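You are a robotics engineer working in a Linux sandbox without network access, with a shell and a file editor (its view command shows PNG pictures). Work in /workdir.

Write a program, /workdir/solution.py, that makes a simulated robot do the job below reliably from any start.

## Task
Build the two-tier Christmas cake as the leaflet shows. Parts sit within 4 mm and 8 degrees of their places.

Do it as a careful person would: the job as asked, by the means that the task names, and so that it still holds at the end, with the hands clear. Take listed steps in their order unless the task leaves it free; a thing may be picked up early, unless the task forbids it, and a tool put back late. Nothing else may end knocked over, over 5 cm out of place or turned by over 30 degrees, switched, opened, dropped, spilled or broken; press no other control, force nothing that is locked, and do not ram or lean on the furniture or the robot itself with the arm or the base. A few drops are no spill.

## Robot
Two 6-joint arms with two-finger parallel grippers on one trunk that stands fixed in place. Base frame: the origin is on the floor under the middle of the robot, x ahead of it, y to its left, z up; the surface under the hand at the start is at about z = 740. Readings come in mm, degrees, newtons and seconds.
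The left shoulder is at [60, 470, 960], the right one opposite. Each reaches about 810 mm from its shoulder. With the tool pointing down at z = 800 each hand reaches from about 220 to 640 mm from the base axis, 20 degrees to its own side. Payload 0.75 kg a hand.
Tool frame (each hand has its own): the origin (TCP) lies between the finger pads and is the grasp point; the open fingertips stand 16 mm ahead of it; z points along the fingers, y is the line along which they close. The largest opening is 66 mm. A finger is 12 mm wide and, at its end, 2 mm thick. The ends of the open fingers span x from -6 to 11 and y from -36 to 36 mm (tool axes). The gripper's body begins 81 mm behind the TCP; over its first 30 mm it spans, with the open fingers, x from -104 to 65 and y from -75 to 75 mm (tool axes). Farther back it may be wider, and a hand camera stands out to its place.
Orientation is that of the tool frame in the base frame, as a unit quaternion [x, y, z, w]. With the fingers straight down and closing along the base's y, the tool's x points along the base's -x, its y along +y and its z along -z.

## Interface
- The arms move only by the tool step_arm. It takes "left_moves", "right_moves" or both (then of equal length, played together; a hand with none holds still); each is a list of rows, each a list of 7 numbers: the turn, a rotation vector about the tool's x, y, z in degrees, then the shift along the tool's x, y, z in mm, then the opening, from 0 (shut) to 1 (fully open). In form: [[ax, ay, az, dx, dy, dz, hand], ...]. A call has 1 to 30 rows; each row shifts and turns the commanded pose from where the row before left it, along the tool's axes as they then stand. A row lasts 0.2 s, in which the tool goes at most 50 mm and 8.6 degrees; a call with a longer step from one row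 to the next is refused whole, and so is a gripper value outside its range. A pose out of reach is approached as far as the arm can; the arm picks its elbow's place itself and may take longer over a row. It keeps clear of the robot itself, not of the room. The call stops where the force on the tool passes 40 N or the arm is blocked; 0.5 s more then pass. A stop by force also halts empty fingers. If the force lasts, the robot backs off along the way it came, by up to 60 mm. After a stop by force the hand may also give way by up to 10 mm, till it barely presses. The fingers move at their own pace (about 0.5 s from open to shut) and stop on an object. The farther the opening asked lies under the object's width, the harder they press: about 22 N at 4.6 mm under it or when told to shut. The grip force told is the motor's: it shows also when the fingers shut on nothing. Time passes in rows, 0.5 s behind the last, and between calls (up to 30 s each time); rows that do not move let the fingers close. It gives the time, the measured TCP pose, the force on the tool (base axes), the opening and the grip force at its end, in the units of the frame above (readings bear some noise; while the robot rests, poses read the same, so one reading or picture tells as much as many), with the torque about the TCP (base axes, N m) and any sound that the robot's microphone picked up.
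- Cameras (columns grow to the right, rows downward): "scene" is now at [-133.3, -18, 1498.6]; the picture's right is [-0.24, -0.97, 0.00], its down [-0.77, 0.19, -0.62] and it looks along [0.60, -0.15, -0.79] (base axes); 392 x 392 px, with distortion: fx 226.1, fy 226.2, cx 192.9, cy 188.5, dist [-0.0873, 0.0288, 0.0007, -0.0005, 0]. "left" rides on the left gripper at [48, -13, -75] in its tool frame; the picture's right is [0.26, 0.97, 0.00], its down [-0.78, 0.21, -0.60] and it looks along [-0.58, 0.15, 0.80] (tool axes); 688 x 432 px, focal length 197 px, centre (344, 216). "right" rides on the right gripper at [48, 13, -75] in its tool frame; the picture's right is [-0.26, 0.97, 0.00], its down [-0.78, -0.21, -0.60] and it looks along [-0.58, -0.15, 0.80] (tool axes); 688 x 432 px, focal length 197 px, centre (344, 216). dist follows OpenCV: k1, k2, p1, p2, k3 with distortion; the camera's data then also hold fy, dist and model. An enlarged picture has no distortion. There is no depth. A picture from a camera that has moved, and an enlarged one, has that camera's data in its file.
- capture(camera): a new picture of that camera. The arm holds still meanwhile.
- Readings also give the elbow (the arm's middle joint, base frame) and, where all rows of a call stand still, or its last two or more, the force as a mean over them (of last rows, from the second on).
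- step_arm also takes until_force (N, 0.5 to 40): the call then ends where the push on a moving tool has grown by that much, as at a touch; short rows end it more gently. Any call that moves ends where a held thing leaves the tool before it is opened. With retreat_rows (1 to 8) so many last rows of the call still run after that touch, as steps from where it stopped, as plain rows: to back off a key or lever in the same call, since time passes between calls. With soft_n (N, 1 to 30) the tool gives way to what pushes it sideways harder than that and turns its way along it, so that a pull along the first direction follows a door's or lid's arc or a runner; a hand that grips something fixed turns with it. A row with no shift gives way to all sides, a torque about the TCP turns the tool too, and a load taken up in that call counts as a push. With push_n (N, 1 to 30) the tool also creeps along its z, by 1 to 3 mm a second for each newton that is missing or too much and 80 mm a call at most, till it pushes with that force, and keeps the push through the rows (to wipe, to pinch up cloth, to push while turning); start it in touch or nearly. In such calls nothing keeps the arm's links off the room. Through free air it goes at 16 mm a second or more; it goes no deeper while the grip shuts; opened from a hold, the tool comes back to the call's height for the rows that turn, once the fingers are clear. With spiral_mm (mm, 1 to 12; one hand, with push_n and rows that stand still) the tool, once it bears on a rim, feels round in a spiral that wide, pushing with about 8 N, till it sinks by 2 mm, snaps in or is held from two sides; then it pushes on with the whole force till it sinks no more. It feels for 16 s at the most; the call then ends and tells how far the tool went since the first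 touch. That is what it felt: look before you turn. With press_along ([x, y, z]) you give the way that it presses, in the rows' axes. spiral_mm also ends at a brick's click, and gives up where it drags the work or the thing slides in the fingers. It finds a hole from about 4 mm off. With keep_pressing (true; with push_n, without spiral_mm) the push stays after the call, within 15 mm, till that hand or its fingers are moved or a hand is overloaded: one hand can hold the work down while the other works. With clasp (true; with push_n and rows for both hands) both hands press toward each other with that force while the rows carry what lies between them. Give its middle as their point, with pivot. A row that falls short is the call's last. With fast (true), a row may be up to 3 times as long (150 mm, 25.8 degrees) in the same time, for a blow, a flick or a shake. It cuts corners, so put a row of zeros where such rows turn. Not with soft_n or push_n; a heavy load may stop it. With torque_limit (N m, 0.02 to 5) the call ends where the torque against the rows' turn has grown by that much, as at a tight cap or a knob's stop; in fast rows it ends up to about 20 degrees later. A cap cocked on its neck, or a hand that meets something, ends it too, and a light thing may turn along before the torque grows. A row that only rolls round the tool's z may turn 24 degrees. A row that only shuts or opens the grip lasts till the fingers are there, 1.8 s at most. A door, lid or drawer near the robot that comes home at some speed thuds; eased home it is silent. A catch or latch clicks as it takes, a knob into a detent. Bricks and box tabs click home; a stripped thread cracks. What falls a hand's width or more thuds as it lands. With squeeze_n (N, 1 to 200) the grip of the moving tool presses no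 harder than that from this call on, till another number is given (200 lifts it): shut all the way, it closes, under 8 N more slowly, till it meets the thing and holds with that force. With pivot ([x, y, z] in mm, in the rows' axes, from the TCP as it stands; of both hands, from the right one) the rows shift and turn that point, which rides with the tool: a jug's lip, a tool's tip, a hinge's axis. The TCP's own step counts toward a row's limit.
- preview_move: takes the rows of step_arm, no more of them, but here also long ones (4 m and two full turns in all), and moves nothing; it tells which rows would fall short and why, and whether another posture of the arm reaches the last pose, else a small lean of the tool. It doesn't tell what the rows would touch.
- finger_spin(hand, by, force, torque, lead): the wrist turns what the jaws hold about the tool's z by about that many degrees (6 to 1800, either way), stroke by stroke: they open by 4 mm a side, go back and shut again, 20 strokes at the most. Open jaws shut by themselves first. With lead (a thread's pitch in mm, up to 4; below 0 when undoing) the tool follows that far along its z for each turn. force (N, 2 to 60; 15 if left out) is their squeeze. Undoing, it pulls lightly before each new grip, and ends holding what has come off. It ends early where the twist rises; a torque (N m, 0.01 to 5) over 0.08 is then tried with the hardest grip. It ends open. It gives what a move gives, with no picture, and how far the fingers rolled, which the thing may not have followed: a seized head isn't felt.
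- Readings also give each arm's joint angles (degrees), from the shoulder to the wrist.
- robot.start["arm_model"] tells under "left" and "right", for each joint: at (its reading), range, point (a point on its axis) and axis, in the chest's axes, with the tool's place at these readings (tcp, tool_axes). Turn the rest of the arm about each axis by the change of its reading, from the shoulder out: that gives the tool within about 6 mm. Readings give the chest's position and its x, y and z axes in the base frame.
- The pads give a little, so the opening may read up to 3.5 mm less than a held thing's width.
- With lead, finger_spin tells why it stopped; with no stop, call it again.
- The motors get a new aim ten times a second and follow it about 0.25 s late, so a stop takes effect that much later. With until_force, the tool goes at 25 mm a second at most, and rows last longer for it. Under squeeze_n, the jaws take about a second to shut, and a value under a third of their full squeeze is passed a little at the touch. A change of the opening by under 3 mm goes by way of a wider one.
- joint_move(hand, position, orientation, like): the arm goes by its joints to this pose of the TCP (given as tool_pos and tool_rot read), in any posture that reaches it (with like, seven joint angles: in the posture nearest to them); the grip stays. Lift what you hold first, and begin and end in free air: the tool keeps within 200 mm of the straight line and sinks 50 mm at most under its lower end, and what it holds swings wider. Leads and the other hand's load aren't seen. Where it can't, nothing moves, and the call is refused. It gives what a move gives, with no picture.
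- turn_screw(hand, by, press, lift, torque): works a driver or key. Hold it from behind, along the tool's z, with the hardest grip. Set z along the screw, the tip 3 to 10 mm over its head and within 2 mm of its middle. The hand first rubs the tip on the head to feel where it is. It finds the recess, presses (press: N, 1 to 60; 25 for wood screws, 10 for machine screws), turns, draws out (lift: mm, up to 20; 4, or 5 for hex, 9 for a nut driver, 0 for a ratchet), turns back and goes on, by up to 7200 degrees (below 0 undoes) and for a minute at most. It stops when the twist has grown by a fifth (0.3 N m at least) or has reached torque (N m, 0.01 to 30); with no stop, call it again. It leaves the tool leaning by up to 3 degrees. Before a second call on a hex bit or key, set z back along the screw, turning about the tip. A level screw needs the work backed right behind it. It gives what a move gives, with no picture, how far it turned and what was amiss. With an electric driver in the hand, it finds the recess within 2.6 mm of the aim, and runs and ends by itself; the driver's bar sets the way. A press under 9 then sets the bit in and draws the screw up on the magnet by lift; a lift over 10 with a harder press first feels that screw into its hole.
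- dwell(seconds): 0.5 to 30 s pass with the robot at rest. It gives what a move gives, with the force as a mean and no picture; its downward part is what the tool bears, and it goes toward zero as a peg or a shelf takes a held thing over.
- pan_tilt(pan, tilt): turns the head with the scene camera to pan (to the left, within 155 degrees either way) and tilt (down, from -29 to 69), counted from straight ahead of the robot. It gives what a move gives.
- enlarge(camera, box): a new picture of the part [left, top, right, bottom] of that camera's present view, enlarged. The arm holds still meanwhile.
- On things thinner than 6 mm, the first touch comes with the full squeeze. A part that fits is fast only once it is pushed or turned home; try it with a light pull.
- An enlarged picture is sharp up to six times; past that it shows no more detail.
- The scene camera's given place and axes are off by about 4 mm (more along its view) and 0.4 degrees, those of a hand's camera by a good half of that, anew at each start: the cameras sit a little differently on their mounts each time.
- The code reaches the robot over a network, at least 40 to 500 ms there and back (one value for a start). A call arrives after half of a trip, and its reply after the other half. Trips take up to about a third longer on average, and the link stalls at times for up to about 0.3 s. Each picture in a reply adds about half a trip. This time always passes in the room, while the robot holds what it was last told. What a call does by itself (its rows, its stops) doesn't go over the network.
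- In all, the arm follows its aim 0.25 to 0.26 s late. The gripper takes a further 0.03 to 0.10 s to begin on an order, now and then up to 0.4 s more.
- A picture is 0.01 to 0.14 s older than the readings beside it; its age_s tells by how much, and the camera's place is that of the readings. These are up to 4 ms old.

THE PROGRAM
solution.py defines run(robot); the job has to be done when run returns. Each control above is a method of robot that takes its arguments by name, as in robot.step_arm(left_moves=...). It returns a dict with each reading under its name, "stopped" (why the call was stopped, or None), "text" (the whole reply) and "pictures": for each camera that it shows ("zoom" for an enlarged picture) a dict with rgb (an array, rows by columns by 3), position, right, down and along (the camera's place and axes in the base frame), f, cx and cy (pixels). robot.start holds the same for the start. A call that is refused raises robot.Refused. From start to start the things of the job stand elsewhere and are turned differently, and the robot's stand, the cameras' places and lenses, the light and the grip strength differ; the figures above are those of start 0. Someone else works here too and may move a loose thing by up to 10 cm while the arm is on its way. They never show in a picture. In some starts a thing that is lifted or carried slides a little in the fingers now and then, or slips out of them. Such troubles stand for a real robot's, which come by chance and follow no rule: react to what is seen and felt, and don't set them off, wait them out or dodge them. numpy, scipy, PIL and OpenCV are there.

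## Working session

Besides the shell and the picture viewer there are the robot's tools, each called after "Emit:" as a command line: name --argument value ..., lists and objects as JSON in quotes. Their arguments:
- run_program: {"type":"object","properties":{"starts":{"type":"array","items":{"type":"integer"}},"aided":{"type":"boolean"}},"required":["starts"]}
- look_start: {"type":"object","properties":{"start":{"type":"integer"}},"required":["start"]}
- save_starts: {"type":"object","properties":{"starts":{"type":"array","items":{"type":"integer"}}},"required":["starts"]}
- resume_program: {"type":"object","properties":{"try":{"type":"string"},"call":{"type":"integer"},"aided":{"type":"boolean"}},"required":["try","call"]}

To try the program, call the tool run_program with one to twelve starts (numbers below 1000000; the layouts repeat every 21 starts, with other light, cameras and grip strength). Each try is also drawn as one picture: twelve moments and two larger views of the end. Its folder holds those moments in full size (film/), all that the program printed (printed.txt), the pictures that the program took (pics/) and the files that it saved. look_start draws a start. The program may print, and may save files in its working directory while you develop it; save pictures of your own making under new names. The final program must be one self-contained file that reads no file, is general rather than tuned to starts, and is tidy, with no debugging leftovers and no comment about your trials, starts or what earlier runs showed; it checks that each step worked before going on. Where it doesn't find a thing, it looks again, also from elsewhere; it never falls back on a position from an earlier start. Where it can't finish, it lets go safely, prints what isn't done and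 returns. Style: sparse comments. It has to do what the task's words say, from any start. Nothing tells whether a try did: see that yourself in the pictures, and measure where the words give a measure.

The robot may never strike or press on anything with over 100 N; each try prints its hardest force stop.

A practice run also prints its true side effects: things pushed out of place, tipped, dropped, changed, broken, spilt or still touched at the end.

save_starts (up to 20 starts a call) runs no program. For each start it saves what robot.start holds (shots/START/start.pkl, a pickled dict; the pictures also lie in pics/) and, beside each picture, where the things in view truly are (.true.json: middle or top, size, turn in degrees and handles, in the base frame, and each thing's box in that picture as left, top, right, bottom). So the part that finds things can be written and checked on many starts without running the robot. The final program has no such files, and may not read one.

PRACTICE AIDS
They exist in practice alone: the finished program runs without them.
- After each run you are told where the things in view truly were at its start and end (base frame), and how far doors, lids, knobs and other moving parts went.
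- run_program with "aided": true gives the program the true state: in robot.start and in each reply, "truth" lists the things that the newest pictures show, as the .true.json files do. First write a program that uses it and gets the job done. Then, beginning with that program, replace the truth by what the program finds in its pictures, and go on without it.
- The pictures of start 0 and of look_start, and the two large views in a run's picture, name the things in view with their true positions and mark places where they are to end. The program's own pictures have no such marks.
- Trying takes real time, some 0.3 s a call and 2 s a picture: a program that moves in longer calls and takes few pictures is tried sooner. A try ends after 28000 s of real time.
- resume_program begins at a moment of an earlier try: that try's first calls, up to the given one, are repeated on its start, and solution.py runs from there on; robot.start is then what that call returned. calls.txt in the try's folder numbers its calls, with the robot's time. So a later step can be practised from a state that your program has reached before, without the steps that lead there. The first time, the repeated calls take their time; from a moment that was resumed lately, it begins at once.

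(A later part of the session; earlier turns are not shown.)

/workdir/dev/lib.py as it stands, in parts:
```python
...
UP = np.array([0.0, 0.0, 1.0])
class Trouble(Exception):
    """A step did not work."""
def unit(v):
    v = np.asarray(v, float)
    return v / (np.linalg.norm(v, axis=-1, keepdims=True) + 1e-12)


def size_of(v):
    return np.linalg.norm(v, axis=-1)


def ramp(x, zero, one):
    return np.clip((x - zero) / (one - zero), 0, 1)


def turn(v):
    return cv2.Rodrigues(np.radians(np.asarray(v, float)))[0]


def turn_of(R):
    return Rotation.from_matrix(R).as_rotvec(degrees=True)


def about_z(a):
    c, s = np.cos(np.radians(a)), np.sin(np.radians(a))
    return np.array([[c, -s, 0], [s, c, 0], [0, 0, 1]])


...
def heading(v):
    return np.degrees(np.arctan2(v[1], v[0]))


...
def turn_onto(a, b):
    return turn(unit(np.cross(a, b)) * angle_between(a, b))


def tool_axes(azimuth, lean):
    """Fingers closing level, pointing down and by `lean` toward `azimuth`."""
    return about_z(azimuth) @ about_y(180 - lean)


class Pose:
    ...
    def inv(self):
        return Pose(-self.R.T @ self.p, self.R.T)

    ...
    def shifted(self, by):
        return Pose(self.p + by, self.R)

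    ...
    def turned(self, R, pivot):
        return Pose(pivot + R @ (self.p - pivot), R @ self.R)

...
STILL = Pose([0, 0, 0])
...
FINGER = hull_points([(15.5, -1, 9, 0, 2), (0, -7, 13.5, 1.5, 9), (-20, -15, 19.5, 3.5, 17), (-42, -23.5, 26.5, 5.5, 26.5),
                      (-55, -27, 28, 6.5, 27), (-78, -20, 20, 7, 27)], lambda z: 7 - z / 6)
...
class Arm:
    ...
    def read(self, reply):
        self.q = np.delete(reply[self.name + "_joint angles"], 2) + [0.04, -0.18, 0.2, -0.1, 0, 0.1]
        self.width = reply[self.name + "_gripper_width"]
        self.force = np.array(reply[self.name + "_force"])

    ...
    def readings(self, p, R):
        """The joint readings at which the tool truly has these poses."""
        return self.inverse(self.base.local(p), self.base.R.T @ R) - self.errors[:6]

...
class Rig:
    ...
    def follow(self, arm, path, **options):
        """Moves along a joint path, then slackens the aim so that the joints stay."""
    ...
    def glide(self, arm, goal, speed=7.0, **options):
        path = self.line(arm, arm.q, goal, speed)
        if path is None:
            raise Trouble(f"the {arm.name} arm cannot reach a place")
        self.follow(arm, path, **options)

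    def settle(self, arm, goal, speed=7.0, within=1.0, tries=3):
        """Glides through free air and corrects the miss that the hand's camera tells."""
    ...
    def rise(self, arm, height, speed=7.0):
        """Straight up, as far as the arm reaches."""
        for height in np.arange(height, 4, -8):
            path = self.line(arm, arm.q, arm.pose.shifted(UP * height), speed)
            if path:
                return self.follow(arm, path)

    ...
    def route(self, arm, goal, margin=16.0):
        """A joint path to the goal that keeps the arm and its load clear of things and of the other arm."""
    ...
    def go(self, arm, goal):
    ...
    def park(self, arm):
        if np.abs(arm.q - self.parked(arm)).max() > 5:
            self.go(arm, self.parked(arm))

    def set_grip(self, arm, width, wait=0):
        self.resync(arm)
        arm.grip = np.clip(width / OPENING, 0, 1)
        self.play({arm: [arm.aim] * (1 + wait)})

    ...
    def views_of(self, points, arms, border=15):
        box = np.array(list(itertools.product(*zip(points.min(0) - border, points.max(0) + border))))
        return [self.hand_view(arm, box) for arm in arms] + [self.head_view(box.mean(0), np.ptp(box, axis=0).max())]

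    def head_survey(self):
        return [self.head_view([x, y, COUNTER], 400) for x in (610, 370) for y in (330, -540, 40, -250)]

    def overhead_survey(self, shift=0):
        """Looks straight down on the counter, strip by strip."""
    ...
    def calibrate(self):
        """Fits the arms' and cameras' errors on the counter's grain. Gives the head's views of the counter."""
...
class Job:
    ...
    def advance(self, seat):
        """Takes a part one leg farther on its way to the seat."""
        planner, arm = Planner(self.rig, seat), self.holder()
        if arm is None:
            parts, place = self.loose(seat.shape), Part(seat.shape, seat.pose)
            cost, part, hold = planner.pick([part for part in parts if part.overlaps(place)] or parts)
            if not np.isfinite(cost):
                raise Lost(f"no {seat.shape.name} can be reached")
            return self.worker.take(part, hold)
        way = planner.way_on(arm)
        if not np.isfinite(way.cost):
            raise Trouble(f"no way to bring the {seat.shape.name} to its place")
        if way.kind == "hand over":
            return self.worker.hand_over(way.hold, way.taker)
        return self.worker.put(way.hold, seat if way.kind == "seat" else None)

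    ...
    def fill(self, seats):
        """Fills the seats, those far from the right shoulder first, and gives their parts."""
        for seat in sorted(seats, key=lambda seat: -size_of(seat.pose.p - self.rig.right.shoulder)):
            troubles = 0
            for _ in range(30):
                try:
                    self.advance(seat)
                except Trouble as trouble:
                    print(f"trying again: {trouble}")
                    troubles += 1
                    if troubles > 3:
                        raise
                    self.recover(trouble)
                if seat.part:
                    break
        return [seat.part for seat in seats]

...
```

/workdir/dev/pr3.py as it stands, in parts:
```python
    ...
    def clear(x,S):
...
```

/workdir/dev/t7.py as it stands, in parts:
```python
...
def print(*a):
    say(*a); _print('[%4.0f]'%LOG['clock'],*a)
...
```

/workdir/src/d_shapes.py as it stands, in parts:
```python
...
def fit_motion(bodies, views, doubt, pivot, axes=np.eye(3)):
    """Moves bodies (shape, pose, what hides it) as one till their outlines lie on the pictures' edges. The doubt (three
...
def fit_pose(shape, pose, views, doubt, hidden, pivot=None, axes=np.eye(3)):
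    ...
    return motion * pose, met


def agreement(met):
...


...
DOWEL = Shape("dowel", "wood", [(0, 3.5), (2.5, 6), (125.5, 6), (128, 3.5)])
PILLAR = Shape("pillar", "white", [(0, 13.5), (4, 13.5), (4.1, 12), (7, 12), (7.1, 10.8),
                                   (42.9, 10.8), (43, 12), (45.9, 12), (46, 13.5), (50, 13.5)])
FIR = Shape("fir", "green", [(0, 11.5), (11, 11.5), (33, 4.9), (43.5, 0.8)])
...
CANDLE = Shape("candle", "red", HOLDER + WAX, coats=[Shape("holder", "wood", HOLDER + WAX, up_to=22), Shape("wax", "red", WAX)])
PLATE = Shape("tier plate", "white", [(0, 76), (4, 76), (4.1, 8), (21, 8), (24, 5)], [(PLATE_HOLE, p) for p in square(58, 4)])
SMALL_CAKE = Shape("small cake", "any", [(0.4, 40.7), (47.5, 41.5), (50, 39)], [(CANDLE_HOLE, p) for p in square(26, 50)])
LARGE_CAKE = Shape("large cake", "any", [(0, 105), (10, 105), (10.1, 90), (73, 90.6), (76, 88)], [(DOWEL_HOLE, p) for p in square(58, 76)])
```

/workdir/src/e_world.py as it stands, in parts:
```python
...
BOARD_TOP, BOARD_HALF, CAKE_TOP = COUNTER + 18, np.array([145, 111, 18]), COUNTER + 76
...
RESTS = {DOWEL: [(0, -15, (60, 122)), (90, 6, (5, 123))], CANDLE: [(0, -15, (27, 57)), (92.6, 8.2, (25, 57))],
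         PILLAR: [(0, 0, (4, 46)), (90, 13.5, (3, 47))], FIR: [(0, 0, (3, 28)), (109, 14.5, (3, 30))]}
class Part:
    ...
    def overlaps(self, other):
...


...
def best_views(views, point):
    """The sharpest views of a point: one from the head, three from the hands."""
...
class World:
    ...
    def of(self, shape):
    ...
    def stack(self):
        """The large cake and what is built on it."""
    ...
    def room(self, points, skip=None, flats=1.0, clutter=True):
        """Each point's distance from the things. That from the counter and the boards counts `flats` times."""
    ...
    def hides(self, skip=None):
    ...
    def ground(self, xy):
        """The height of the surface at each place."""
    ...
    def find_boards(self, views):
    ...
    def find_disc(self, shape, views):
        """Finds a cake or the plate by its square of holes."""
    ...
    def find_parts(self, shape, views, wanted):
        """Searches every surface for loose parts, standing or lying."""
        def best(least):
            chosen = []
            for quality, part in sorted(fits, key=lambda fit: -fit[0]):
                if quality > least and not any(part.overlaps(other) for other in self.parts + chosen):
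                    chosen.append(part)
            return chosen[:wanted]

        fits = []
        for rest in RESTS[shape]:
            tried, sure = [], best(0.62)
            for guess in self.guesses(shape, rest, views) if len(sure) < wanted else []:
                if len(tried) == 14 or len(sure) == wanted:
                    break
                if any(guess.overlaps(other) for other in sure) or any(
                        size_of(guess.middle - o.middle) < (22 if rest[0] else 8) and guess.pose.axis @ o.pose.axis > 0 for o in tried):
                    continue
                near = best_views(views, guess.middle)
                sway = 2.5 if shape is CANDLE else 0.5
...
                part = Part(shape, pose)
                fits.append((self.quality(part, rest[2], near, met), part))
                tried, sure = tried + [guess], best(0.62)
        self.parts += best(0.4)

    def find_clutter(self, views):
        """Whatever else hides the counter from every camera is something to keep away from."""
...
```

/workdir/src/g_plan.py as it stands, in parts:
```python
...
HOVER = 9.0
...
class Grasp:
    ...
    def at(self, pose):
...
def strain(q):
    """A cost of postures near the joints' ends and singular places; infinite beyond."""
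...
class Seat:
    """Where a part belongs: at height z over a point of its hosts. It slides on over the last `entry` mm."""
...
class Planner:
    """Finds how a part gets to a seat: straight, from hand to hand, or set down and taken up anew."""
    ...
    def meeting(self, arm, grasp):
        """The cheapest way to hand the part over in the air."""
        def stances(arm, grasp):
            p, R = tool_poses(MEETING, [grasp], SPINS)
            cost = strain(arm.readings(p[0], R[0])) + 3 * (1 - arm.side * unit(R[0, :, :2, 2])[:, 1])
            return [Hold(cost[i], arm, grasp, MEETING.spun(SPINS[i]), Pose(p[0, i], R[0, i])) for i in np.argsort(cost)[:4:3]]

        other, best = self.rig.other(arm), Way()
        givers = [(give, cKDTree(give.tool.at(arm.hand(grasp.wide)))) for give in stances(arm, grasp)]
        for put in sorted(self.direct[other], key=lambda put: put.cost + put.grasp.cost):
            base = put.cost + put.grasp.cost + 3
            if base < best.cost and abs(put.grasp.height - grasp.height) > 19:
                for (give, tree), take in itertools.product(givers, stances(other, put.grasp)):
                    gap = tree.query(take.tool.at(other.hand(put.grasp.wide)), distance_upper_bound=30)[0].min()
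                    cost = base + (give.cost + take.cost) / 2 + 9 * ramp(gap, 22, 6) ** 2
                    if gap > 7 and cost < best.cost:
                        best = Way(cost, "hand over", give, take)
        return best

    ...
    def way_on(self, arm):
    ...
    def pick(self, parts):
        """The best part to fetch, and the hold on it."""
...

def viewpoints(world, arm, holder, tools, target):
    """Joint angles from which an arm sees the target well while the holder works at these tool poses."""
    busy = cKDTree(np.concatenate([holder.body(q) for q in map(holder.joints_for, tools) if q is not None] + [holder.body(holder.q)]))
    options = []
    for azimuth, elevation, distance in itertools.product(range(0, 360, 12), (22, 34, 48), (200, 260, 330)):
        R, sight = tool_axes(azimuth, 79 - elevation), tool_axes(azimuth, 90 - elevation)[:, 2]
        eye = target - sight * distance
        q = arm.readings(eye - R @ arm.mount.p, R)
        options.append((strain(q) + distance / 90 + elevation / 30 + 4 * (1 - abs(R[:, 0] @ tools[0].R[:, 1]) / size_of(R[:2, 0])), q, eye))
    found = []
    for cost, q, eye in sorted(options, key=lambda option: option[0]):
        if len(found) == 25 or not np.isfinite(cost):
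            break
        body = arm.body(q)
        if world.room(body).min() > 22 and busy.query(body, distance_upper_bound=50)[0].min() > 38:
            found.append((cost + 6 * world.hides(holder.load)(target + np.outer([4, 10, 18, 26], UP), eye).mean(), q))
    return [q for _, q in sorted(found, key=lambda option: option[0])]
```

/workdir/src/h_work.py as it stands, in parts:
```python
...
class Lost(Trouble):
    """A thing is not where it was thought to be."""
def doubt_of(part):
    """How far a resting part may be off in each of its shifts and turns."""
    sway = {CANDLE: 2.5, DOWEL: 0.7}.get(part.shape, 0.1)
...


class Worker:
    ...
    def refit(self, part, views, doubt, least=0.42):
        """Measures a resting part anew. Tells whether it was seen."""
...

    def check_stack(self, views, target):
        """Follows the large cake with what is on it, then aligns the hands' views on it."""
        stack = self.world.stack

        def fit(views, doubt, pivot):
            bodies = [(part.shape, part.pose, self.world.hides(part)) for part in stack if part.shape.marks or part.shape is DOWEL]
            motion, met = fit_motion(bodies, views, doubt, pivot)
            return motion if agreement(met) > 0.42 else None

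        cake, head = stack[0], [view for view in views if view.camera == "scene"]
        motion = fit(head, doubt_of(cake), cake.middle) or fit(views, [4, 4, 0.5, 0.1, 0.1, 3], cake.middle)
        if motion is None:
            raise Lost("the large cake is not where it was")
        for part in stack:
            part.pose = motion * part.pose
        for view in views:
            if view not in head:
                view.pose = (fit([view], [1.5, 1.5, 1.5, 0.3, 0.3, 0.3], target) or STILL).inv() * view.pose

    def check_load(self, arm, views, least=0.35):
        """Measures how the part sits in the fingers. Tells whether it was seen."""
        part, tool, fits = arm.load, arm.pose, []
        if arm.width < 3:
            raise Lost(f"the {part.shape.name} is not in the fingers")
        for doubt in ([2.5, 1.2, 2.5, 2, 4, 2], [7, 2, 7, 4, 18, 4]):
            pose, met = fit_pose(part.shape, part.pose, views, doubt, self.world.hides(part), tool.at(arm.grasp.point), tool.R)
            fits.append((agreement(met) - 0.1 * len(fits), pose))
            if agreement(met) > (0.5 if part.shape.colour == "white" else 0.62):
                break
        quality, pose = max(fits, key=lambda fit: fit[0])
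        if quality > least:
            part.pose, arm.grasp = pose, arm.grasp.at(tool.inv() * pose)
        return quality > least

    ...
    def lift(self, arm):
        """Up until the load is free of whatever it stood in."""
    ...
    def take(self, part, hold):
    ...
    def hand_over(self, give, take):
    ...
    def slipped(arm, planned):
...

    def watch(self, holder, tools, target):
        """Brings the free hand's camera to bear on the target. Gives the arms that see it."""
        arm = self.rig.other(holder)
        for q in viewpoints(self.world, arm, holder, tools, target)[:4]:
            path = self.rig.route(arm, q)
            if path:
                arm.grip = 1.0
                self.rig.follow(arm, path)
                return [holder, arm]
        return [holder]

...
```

```bash
cd /workdir; python3 - <<'E'
def sub(f,a,b,n=1):
    s=open(f).read(); assert s.count(a)>=1,(f,a); open(f,'w').write(s.replace(a,b) if n==0 else s.replace(a,b,n))
sub('src/d_shapes.py',"[(0, 105), (10, 105), (10.1, 90), (73, 90.6), (76, 88)]","[(1, 104.6), (11, 105.3), (11.1, 90), (73, 90.7), (76, 88.4)]")
f='src/g_plan.py'
s=open(f).read(); a=s.index('def viewpoints')
s=s[:a]+'''def viewpoints(rig, arm, tools, target):
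    """Joint angles from which an arm sees the target well, and leaves it in the head's sight,
    while the other works at these tool poses."""
    world, other, options = rig.world, rig.other(arm), []
    busy = cKDTree(np.concatenate([other.body(q) for q in [other.q, *map(other.joints_for, tools)] if q is not None]))
    across = (tools[0] if tools else other.pose).R[:, 1]
    for azimuth, elevation, distance in itertools.product(range(0, 360, 12), (22, 34, 48), (200, 260, 330)):
        R, sight = tool_axes(azimuth, 79 - elevation), tool_axes(azimuth, 90 - elevation)[:, 2]
        eye = target - sight * distance
        q = arm.readings(eye - R @ arm.mount.p, R)
        options.append((strain(q) + distance / 90 + elevation / 30 + 3 * (1 - abs(unit(R[:, 0] * [1, 1, 0]) @ across)), q, eye))
    found, ray = [], unit(rig.head.pose.p - target)
    for cost, q, eye in sorted(options, key=lambda option: option[0]):
        if len(found) == 45 or not np.isfinite(cost):
            break
        body = arm.body(q)
        if world.room(body).min() > 22 and busy.query(body, distance_upper_bound=50)[0].min() > 38:
            hidden = world.hides(other.load)(target + np.outer([4, 10, 18, 26], UP), eye).mean()
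            found.append((cost + 6 * hidden + 2 * ramp(size_of(np.cross(body - target, ray)).min(), 70, 10), q))
    return [q for _, q in sorted(found, key=lambda option: option[0])]
'''
open(f,'w').write(s)

f='src/h_work.py'
s=open(f).read()
a=s.index('    def check_stack('); b=s.index('    def check_load(')
s=s[:a]+'''    def fit_stack(self, views, doubt, pivot):
        bodies = [(part.shape, part.pose, self.world.hides(part)) for part in self.world.stack if part.shape.marks or part.shape is DOWEL]
        motion, met = fit_motion(bodies, views, doubt, pivot)
        return agreement(met), motion

    def move_stack(self, motion):
        for part in self.world.stack:
            part.pose = motion * part.pose

    def check_stack(self, views, target):
        """Follows the large cake, with what is on it, if it has shifted. Then aligns the views on it."""
        middle = self.world.stack[0].middle
        still, _ = self.fit_stack(views, [0.3, 0.3, 0.1, 0.05, 0.05, 0.2], middle)
        quality, motion = self.fit_stack(views, [2.5, 2.5, 0.2, 0.05, 0.05, 2], middle)
        if max(still, quality) < 0.4:
            quality, motion = self.fit_stack(views, [8, 8, 0.2, 0.05, 0.05, 5], middle)
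        if max(still, quality) < 0.4:
            raise Lost("the large cake is not where it was")
        if quality > still + 0.06:
            self.move_stack(motion)
        for view in views:
            doubt = np.repeat([1.5, 0.3], 3) * (0.35 if view.camera == "scene" else 1)
            quality, motion = self.fit_stack([view], doubt, target)
            if quality > 0.45:
                view.pose = motion.inv() * view.pose

    def find_stack(self, views):
        """Searches round the large cake's last place, first for its rim and then for its turn."""
        cake = self.world.stack[0]
        views = best_views(views, cake.top)

        def tried(motion, doubt):
            self.move_stack(motion)
            quality, refined = self.fit_stack(views, doubt, cake.middle)
            self.move_stack(motion.inv())
            return quality, refined * motion

        fits = [tried(STILL, doubt_of(cake))]
        if fits[0][0] < 0.55:
            shifts = itertools.product(range(-100, 101, 25), range(-100, 101, 25), [0])
            fits += [tried(Pose(shift), [10, 10, 0.2, 0.05, 0.05, 2]) for shift in shifts]
            _, best = max(fits, key=lambda fit: fit[0])
            fits += [tried(best.turned(about_z(yaw), best.at(cake.middle)), doubt_of(cake)) for yaw in range(-42, 45, 6)]
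        quality, motion = max(fits, key=lambda fit: fit[0])
        if quality > 0.45:
            self.move_stack(motion)

'''+s[b:]
a=s.index('    def watch(')
s=s[:a]+'''    def watch(self, arm, tools, target):
        """Brings a free hand's camera to bear on the target. Gives that arm, in a list, if it can."""
        for q in viewpoints(self.rig, arm, tools, target)[:4]:
            path = self.rig.route(arm, q)
            if path:
                arm.grip = 1.0
                self.rig.follow(arm, path)
                return [arm]
        return []

    def inspect(self, points, arms):
        """Views of these points on the cake, and of the tier below them, aligned on the cake."""
        floor = self.world.ground(points.mean(0, keepdims=True)[:, :2])[0] - 8
        skin = np.concatenate([points] + [part.skin for part in self.world.stack if part.shape.marks])
        views = self.rig.views_of(skin[skin[:, 2] > floor], arms, 6)
        self.check_stack(views, np.append(points.mean(0)[:2], floor + 20))
        return views

    def inspect_anew(self, points):
        for arm in self.rig.arms:
            self.rig.park(arm)
        return self.inspect(points, sum((self.watch(arm, [], points.mean(0)) for arm in self.rig.arms[::-1]), []))

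    def put(self, hold, seat=None):
        """Lowers the load onto its seat, or onto a free place, and leaves it there."""
        rig, arm, part, planned = self.rig, hold.arm, hold.arm.load, hold.arm.grasp
        entry, drop, aside = seat.entry if seat else 0, hold.pose.p[2] - seat.z if seat else 0, np.zeros(3)
        leeway = 3 if not seat else 0.9 if part.shape is CANDLE else 1.3

        def place():
            return (seat.pose if seat else hold.pose).shifted(aside)

        def tool_at(height):
            R = turn_onto(part.pose.axis, place().axis) @ part.pose.R
            if part.shape.marks:
                R = about_z((heading(place().R[:, 0]) - heading(R[:, 0]) + 45) % 90 - 45) @ R
            return Pose(place().p + UP * height, R) * arm.grasp.pose.inv()

        def pictures():
            return self.inspect(part.skin, eyes) if seat else rig.views_of(part.skin, eyes)

        def look(hovering=True):
            views = pictures()
            if not self.check_load(arm, views, 0.35 if hovering else 0.5) and hovering:
                raise Trouble(f"the {part.shape.name} cannot be made out in the fingers")
            for host in seat.hosts if seat and hovering else []:
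                if host.seat:
                    self.refit(host, views, np.array(doubt_of(host)) / 2, 0.55)
            return part.pose.p - place().p

        rig.park(rig.other(arm))
        rig.go(arm, hold.tool.shifted(UP * (entry + HOVER + 5 - drop)))
        eyes = [arm]
        if seat:
            eyes += self.watch(rig.other(arm), [hold.tool.shifted(UP * h) for h in (0, 60, 110)], place().p + UP * entry)
        off = look()
        for _ in range(3):
            for _ in range(5):
                if self.slipped(arm, planned):
                    return
                rig.settle(arm, tool_at(entry + HOVER / 2), 5, within=0.8 * leeway, tries=2)
                off = look()
                if size_of(off[:2]) < leeway and size_of(turn_of(tool_at(0).R @ arm.pose.R.T)) < 1.5:
                    break
            if not seat:
                break
            rig.glide(arm, tool_at(max(entry - 9, drop)), 3)
            off = look(hovering=False)
            if off[2] < max(entry - 4, drop + 2) and size_of(off[:2]) < 5 and not self.slipped(arm, planned):
                aside[:2] = off[:2] * ramp(size_of(off[:2]), 1, 3)
                break
            rig.rise(arm, entry + HOVER - off[2] + 2, 4)
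            look()
        else:
            raise Trouble(f"the {part.shape.name} does not go on")
        depth = drop - 1.0
        for _ in range(4):
            rig.glide(arm, tool_at(depth), 4)
            off = look(hovering=False)
            if off[2] < drop + 2:
                break
            depth -= min(1.5 * (off[2] - drop) + 1, 8)
        self.release(arm)
        if not self.stands(part, pictures(), seat) and not (seat and self.stands(part, self.inspect_anew(part.skin), seat)):
            raise Lost(f"the {part.shape.name} did not stay where it was put")
        if seat:
            part.seat, seat.part = seat, part

    def release(self, arm):
        rig, part, grasp = self.rig, arm.load, arm.grasp
        rig.follow(arm, [arm.q])
        arm.load = None
        rig.set_grip(arm, grasp.loose, wait=1)
        if grasp.way_out[0].any():
            rig.glide(arm, arm.pose * Pose(grasp.way_out[0]), 4)
        rig.rise(arm, part.skin[:, 2].max() - arm.pose.at(FINGER)[:, 2].min() + 12)

    def stands(self, part, views, seat):
        """Whether a part that was let go is seen where it should be."""
        faint = part.shape.colour == "white"
        if not self.refit(part, views, [2, 2, 0.7 if faint else 3, 3, 3, 2 if part.shape.marks else 0.05], 0.3 if faint else 0.4):
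            return False
        if seat is None:
            return True
        off = part.pose.p - seat.pose.p
        return size_of(off[:2]) < 4.5 and abs(off[2]) < 3.6 and part.tilt < 7.5
'''
s=s.replace('''    sway = {CANDLE: 2.5, DOWEL: 0.7}.get(part.shape, 0.1)
    return [2, 2, 0.6 if part.seat else 0.2, sway, sway, 2 if part.shape.marks or part.tilt > 30 else 0.05]''','''    if part.tilt > 8:
        return [2, 2, 0.8, 1.5, 1.5, 2]
    sway = {CANDLE: 2.5, DOWEL: 0.7}.get(part.shape, 0.1)
    return [2, 2, 0.6 if part.seat else 0.2, sway, sway, 2 if part.shape.marks else 0.05]''')
open(f,'w').write(s)

f='src/e_world.py'
sub(f,'''        for rest in RESTS[shape]:
            tried, sure = [], best(0.62)
''','''        for rest, propped in [(rest, False) for rest in RESTS[shape]] + [(RESTS[shape][1], True)]:
            tried, sure = [], best(0.62)
''')
sub(f,'''                sway = 2.5 if shape is CANDLE else 0.5
                pose, met = fit_pose(shape, guess.pose, near, [3, 3, 0.5, sway, sway, 6 if rest[0] else 0.1], self.hides())
                part = Part(shape, pose)
                fits.append((self.quality(part, rest[2], near, met), part))
''','''                sink, sway = (6, 9) if propped else (0.5, 2.5 if shape is CANDLE else 0.5)
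                pose, met = fit_pose(shape, guess.pose, near, [3, 3, sink, sway, sway, 6 if rest[0] else 0.1], self.hides())
                part = Part(shape, pose)
                fits.append((self.quality(part, rest[2], near, met) - 0.12 * propped, part))
''')
sub(f,"Searches every surface for loose parts, standing or lying.","Searches every surface for loose parts: standing, lying, or propped on something.")
E
cat > src/y_job.py <<'E'


# ---------------------------------------------------------------- the job

DOWEL_DEPTH, CANDLE_DEPTH = 60, 16.5
COUNTS = {PLATE: 1, SMALL_CAKE: 1, DOWEL: 4, CANDLE: 4, FIR: 4, PILLAR: 4}


class Job:
    def __init__(self, robot):
        self.world = World()
        self.rig = Rig(robot, self.world)
        self.worker = Worker(self.rig)
        self.surveys = 0

    def loose(self, shape):
        return [part for part in self.world.of(shape) if part.seat is None]

    def holder(self):
        return next((arm for arm in self.rig.arms if arm.load), None)

    def survey(self, views=None):
        """Finds everything anew, each time from other places."""
        world, rig = self.world, self.rig
        for arm in rig.arms:
            rig.park(arm)
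            arm.grip = 1.0
        views = (views or rig.head_survey()) + rig.overhead_survey(25 * (self.surveys % 3))
        self.surveys += 1
        if len(world.boards) < 2:
            world.find_boards(views)
        if not world.parts:
            world.find_disc(LARGE_CAKE, views)
        if not world.parts:
            return
        self.worker.find_stack(views)
        world.parts = [part for part in world.parts if part in world.stack
                       or self.worker.refit(part, best_views(views, part.middle), doubt_of(part), 0.5)]
        for shape, count in COUNTS.items():
            missing = count - len(world.of(shape))
            if missing and shape.marks:
                world.find_disc(shape, views)
            elif missing:
                world.find_parts(shape, views, missing)
        world.find_clutter(views)

    def prepare(self):
        self.survey(self.rig.calibrate())
        while len(self.world.parts) <= sum(COUNTS.values()) and self.surveys < 3:
            self.survey()
        if not self.world.parts:
            raise Trouble("the large cake was not found")

    def advance(self, seat):
        """Takes a part one leg farther on its way to the seat."""
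        planner, arm = Planner(self.rig, seat), self.holder()
        if arm is None:
            parts, place = self.loose(seat.shape), Part(seat.shape, seat.pose)
            cost, part, hold = planner.pick([part for part in parts if part.overlaps(place)] or parts)
            if not np.isfinite(cost):
                raise Lost(f"no {seat.shape.name} can be reached")
            return self.worker.take(part, hold)
        way = planner.way_on(arm)
        if not np.isfinite(way.cost):
            raise Trouble(f"no way to bring the {seat.shape.name} to its place")
        if way.kind == "hand over":
            return self.worker.hand_over(way.hold, way.taker)
        return self.worker.put(way.hold, seat if way.kind == "seat" else None)

    def recover(self, trouble, seat):
        """Frees the load, if there still is one, and looks for what was lost."""
        rig, arm, lost = self.rig, self.holder(), isinstance(trouble, Lost)
        if arm:
            rig.set_grip(arm, 0, wait=3)
            self.worker.lift(arm)
            if arm.width < 3:
                self.world.parts.remove(arm.load)
                arm.load, lost = None, True
            elif lost:
                rig.park(rig.other(arm))
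                rig.go(arm, arm.pose.shifted(unit((arm.shoulder - arm.pose.p) * [1, 1, 0]) * 150 + UP * 30))
                self.worker.find_stack(rig.head_survey())
        if lost and self.holder() is None:
            self.survey()
            if len(self.world.of(seat.shape)) < COUNTS[seat.shape]:
                self.world.parts.append(Part(seat.shape, seat.pose))
                part = self.world.parts[-1]
                if self.worker.stands(part, self.worker.inspect_anew(part.skin), seat):
                    part.seat, seat.part = seat, part
                else:
                    self.world.parts.pop()

    def fill(self, seats):
        """Fills the seats, those far from the right shoulder first, and gives their parts."""
        for seat in sorted(seats, key=lambda seat: -size_of(seat.pose.p - self.rig.right.shoulder)):
            troubles = 0
            for _ in range(30):
                if seat.part or troubles > 5:
                    break
                try:
                    self.advance(seat)
                except Trouble as trouble:
                    print(f"trying again: {trouble}")
                    troubles += 1
                    with contextlib.suppress(Trouble):
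                        self.recover(trouble, seat)
            if not seat.part:
                raise Trouble(f"a {seat.shape.name} could not be put in its place")
        return [seat.part for seat in seats]

    def upset(self, seats):
        """Looks the seats over and frees those whose parts no longer stand right."""
        points, doubtful = np.concatenate([seat.part.skin for seat in seats]), seats
        for _ in range(2):
            if doubtful:
                views = self.worker.inspect_anew(points)
                doubtful = [seat for seat in doubtful if not self.worker.stands(seat.part, views, seat)]
            points = doubtful[0].part.skin if doubtful else None
        for seat in doubtful:
            seat.part.seat = seat.part = None
        return doubtful

    def build(self):
        self.prepare()
        cake = self.world.stack[0]
        tip = CAKE_TOP - DOWEL_DEPTH + DOWEL.length
        plate_top = CAKE_TOP + PILLAR.length + 4
        small_top = plate_top + SMALL_CAKE.length
        dowels = self.fill([Seat(DOWEL, [cake], hole.p, CAKE_TOP - DOWEL_DEPTH, DOWEL_DEPTH) for _, hole in LARGE_CAKE.marks])
        self.fill([Seat(PILLAR, [dowel], UP * DOWEL.length, CAKE_TOP, tip - CAKE_TOP) for dowel in dowels])
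        plate, = self.fill([Seat(PLATE, dowels, UP * DOWEL.length, plate_top - 4, tip - plate_top + 4)])
        small, = self.fill([Seat(SMALL_CAKE, [plate], UP * PLATE.length, plate_top, PLATE.length - 4)])
        firs = [Seat(FIR, [dowel], UP * DOWEL.length, plate_top, tip - plate_top) for dowel in dowels]
        candles = [Seat(CANDLE, [small], hole.p, small_top - CANDLE_DEPTH, CANDLE_DEPTH) for _, hole in SMALL_CAKE.marks]
        for _ in range(3):
            self.fill(firs)
            self.fill(candles)
            if not self.upset(firs + candles):
                return
            self.survey()

    def stand_down(self):
        """Sets down what is held and takes the hands clear."""
        arm = self.holder()
        if arm:
            with contextlib.suppress(Trouble):
                self.worker.lift(arm)
                self.worker.lay_down(arm)
        for arm in self.rig.arms:
            with contextlib.suppress(Trouble):
                if arm.load:
                    self.worker.lower_and_release(arm)
                self.rig.park(arm)

    def report(self):
        left = {shape.name: count - sum(part.seat is not None for part in self.world.of(shape)) for shape, count in COUNTS.items()}
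        missing = ", ".join(f"{count} {name}" for name, count in left.items() if count)
        print(f"not in place: {missing}" if missing else "the cake is built")
E
cat > src/z_main.py <<'E'


def run(robot):
    job = Job(robot)
    try:
        job.build()
    except Trouble as trouble:
        print(f"stopping: {trouble}")
    job.stand_down()
    job.report()
E
sed -n '/def rests/,/def can_seat/p' src/g_plan.py | head -5
```

```text
    def rests(self, lying):
        """Free places to set the part down, within reach of both arms."""
        reach = self.shape.length / 2 * lying + 18
        xy = np.mgrid[310:520:6, -200:220:6].reshape(2, -1).T.astype(float)
        ring = xy[:, None] + [about_z(a)[:2, 0] * reach for a in range(0, 360, 30)]
```

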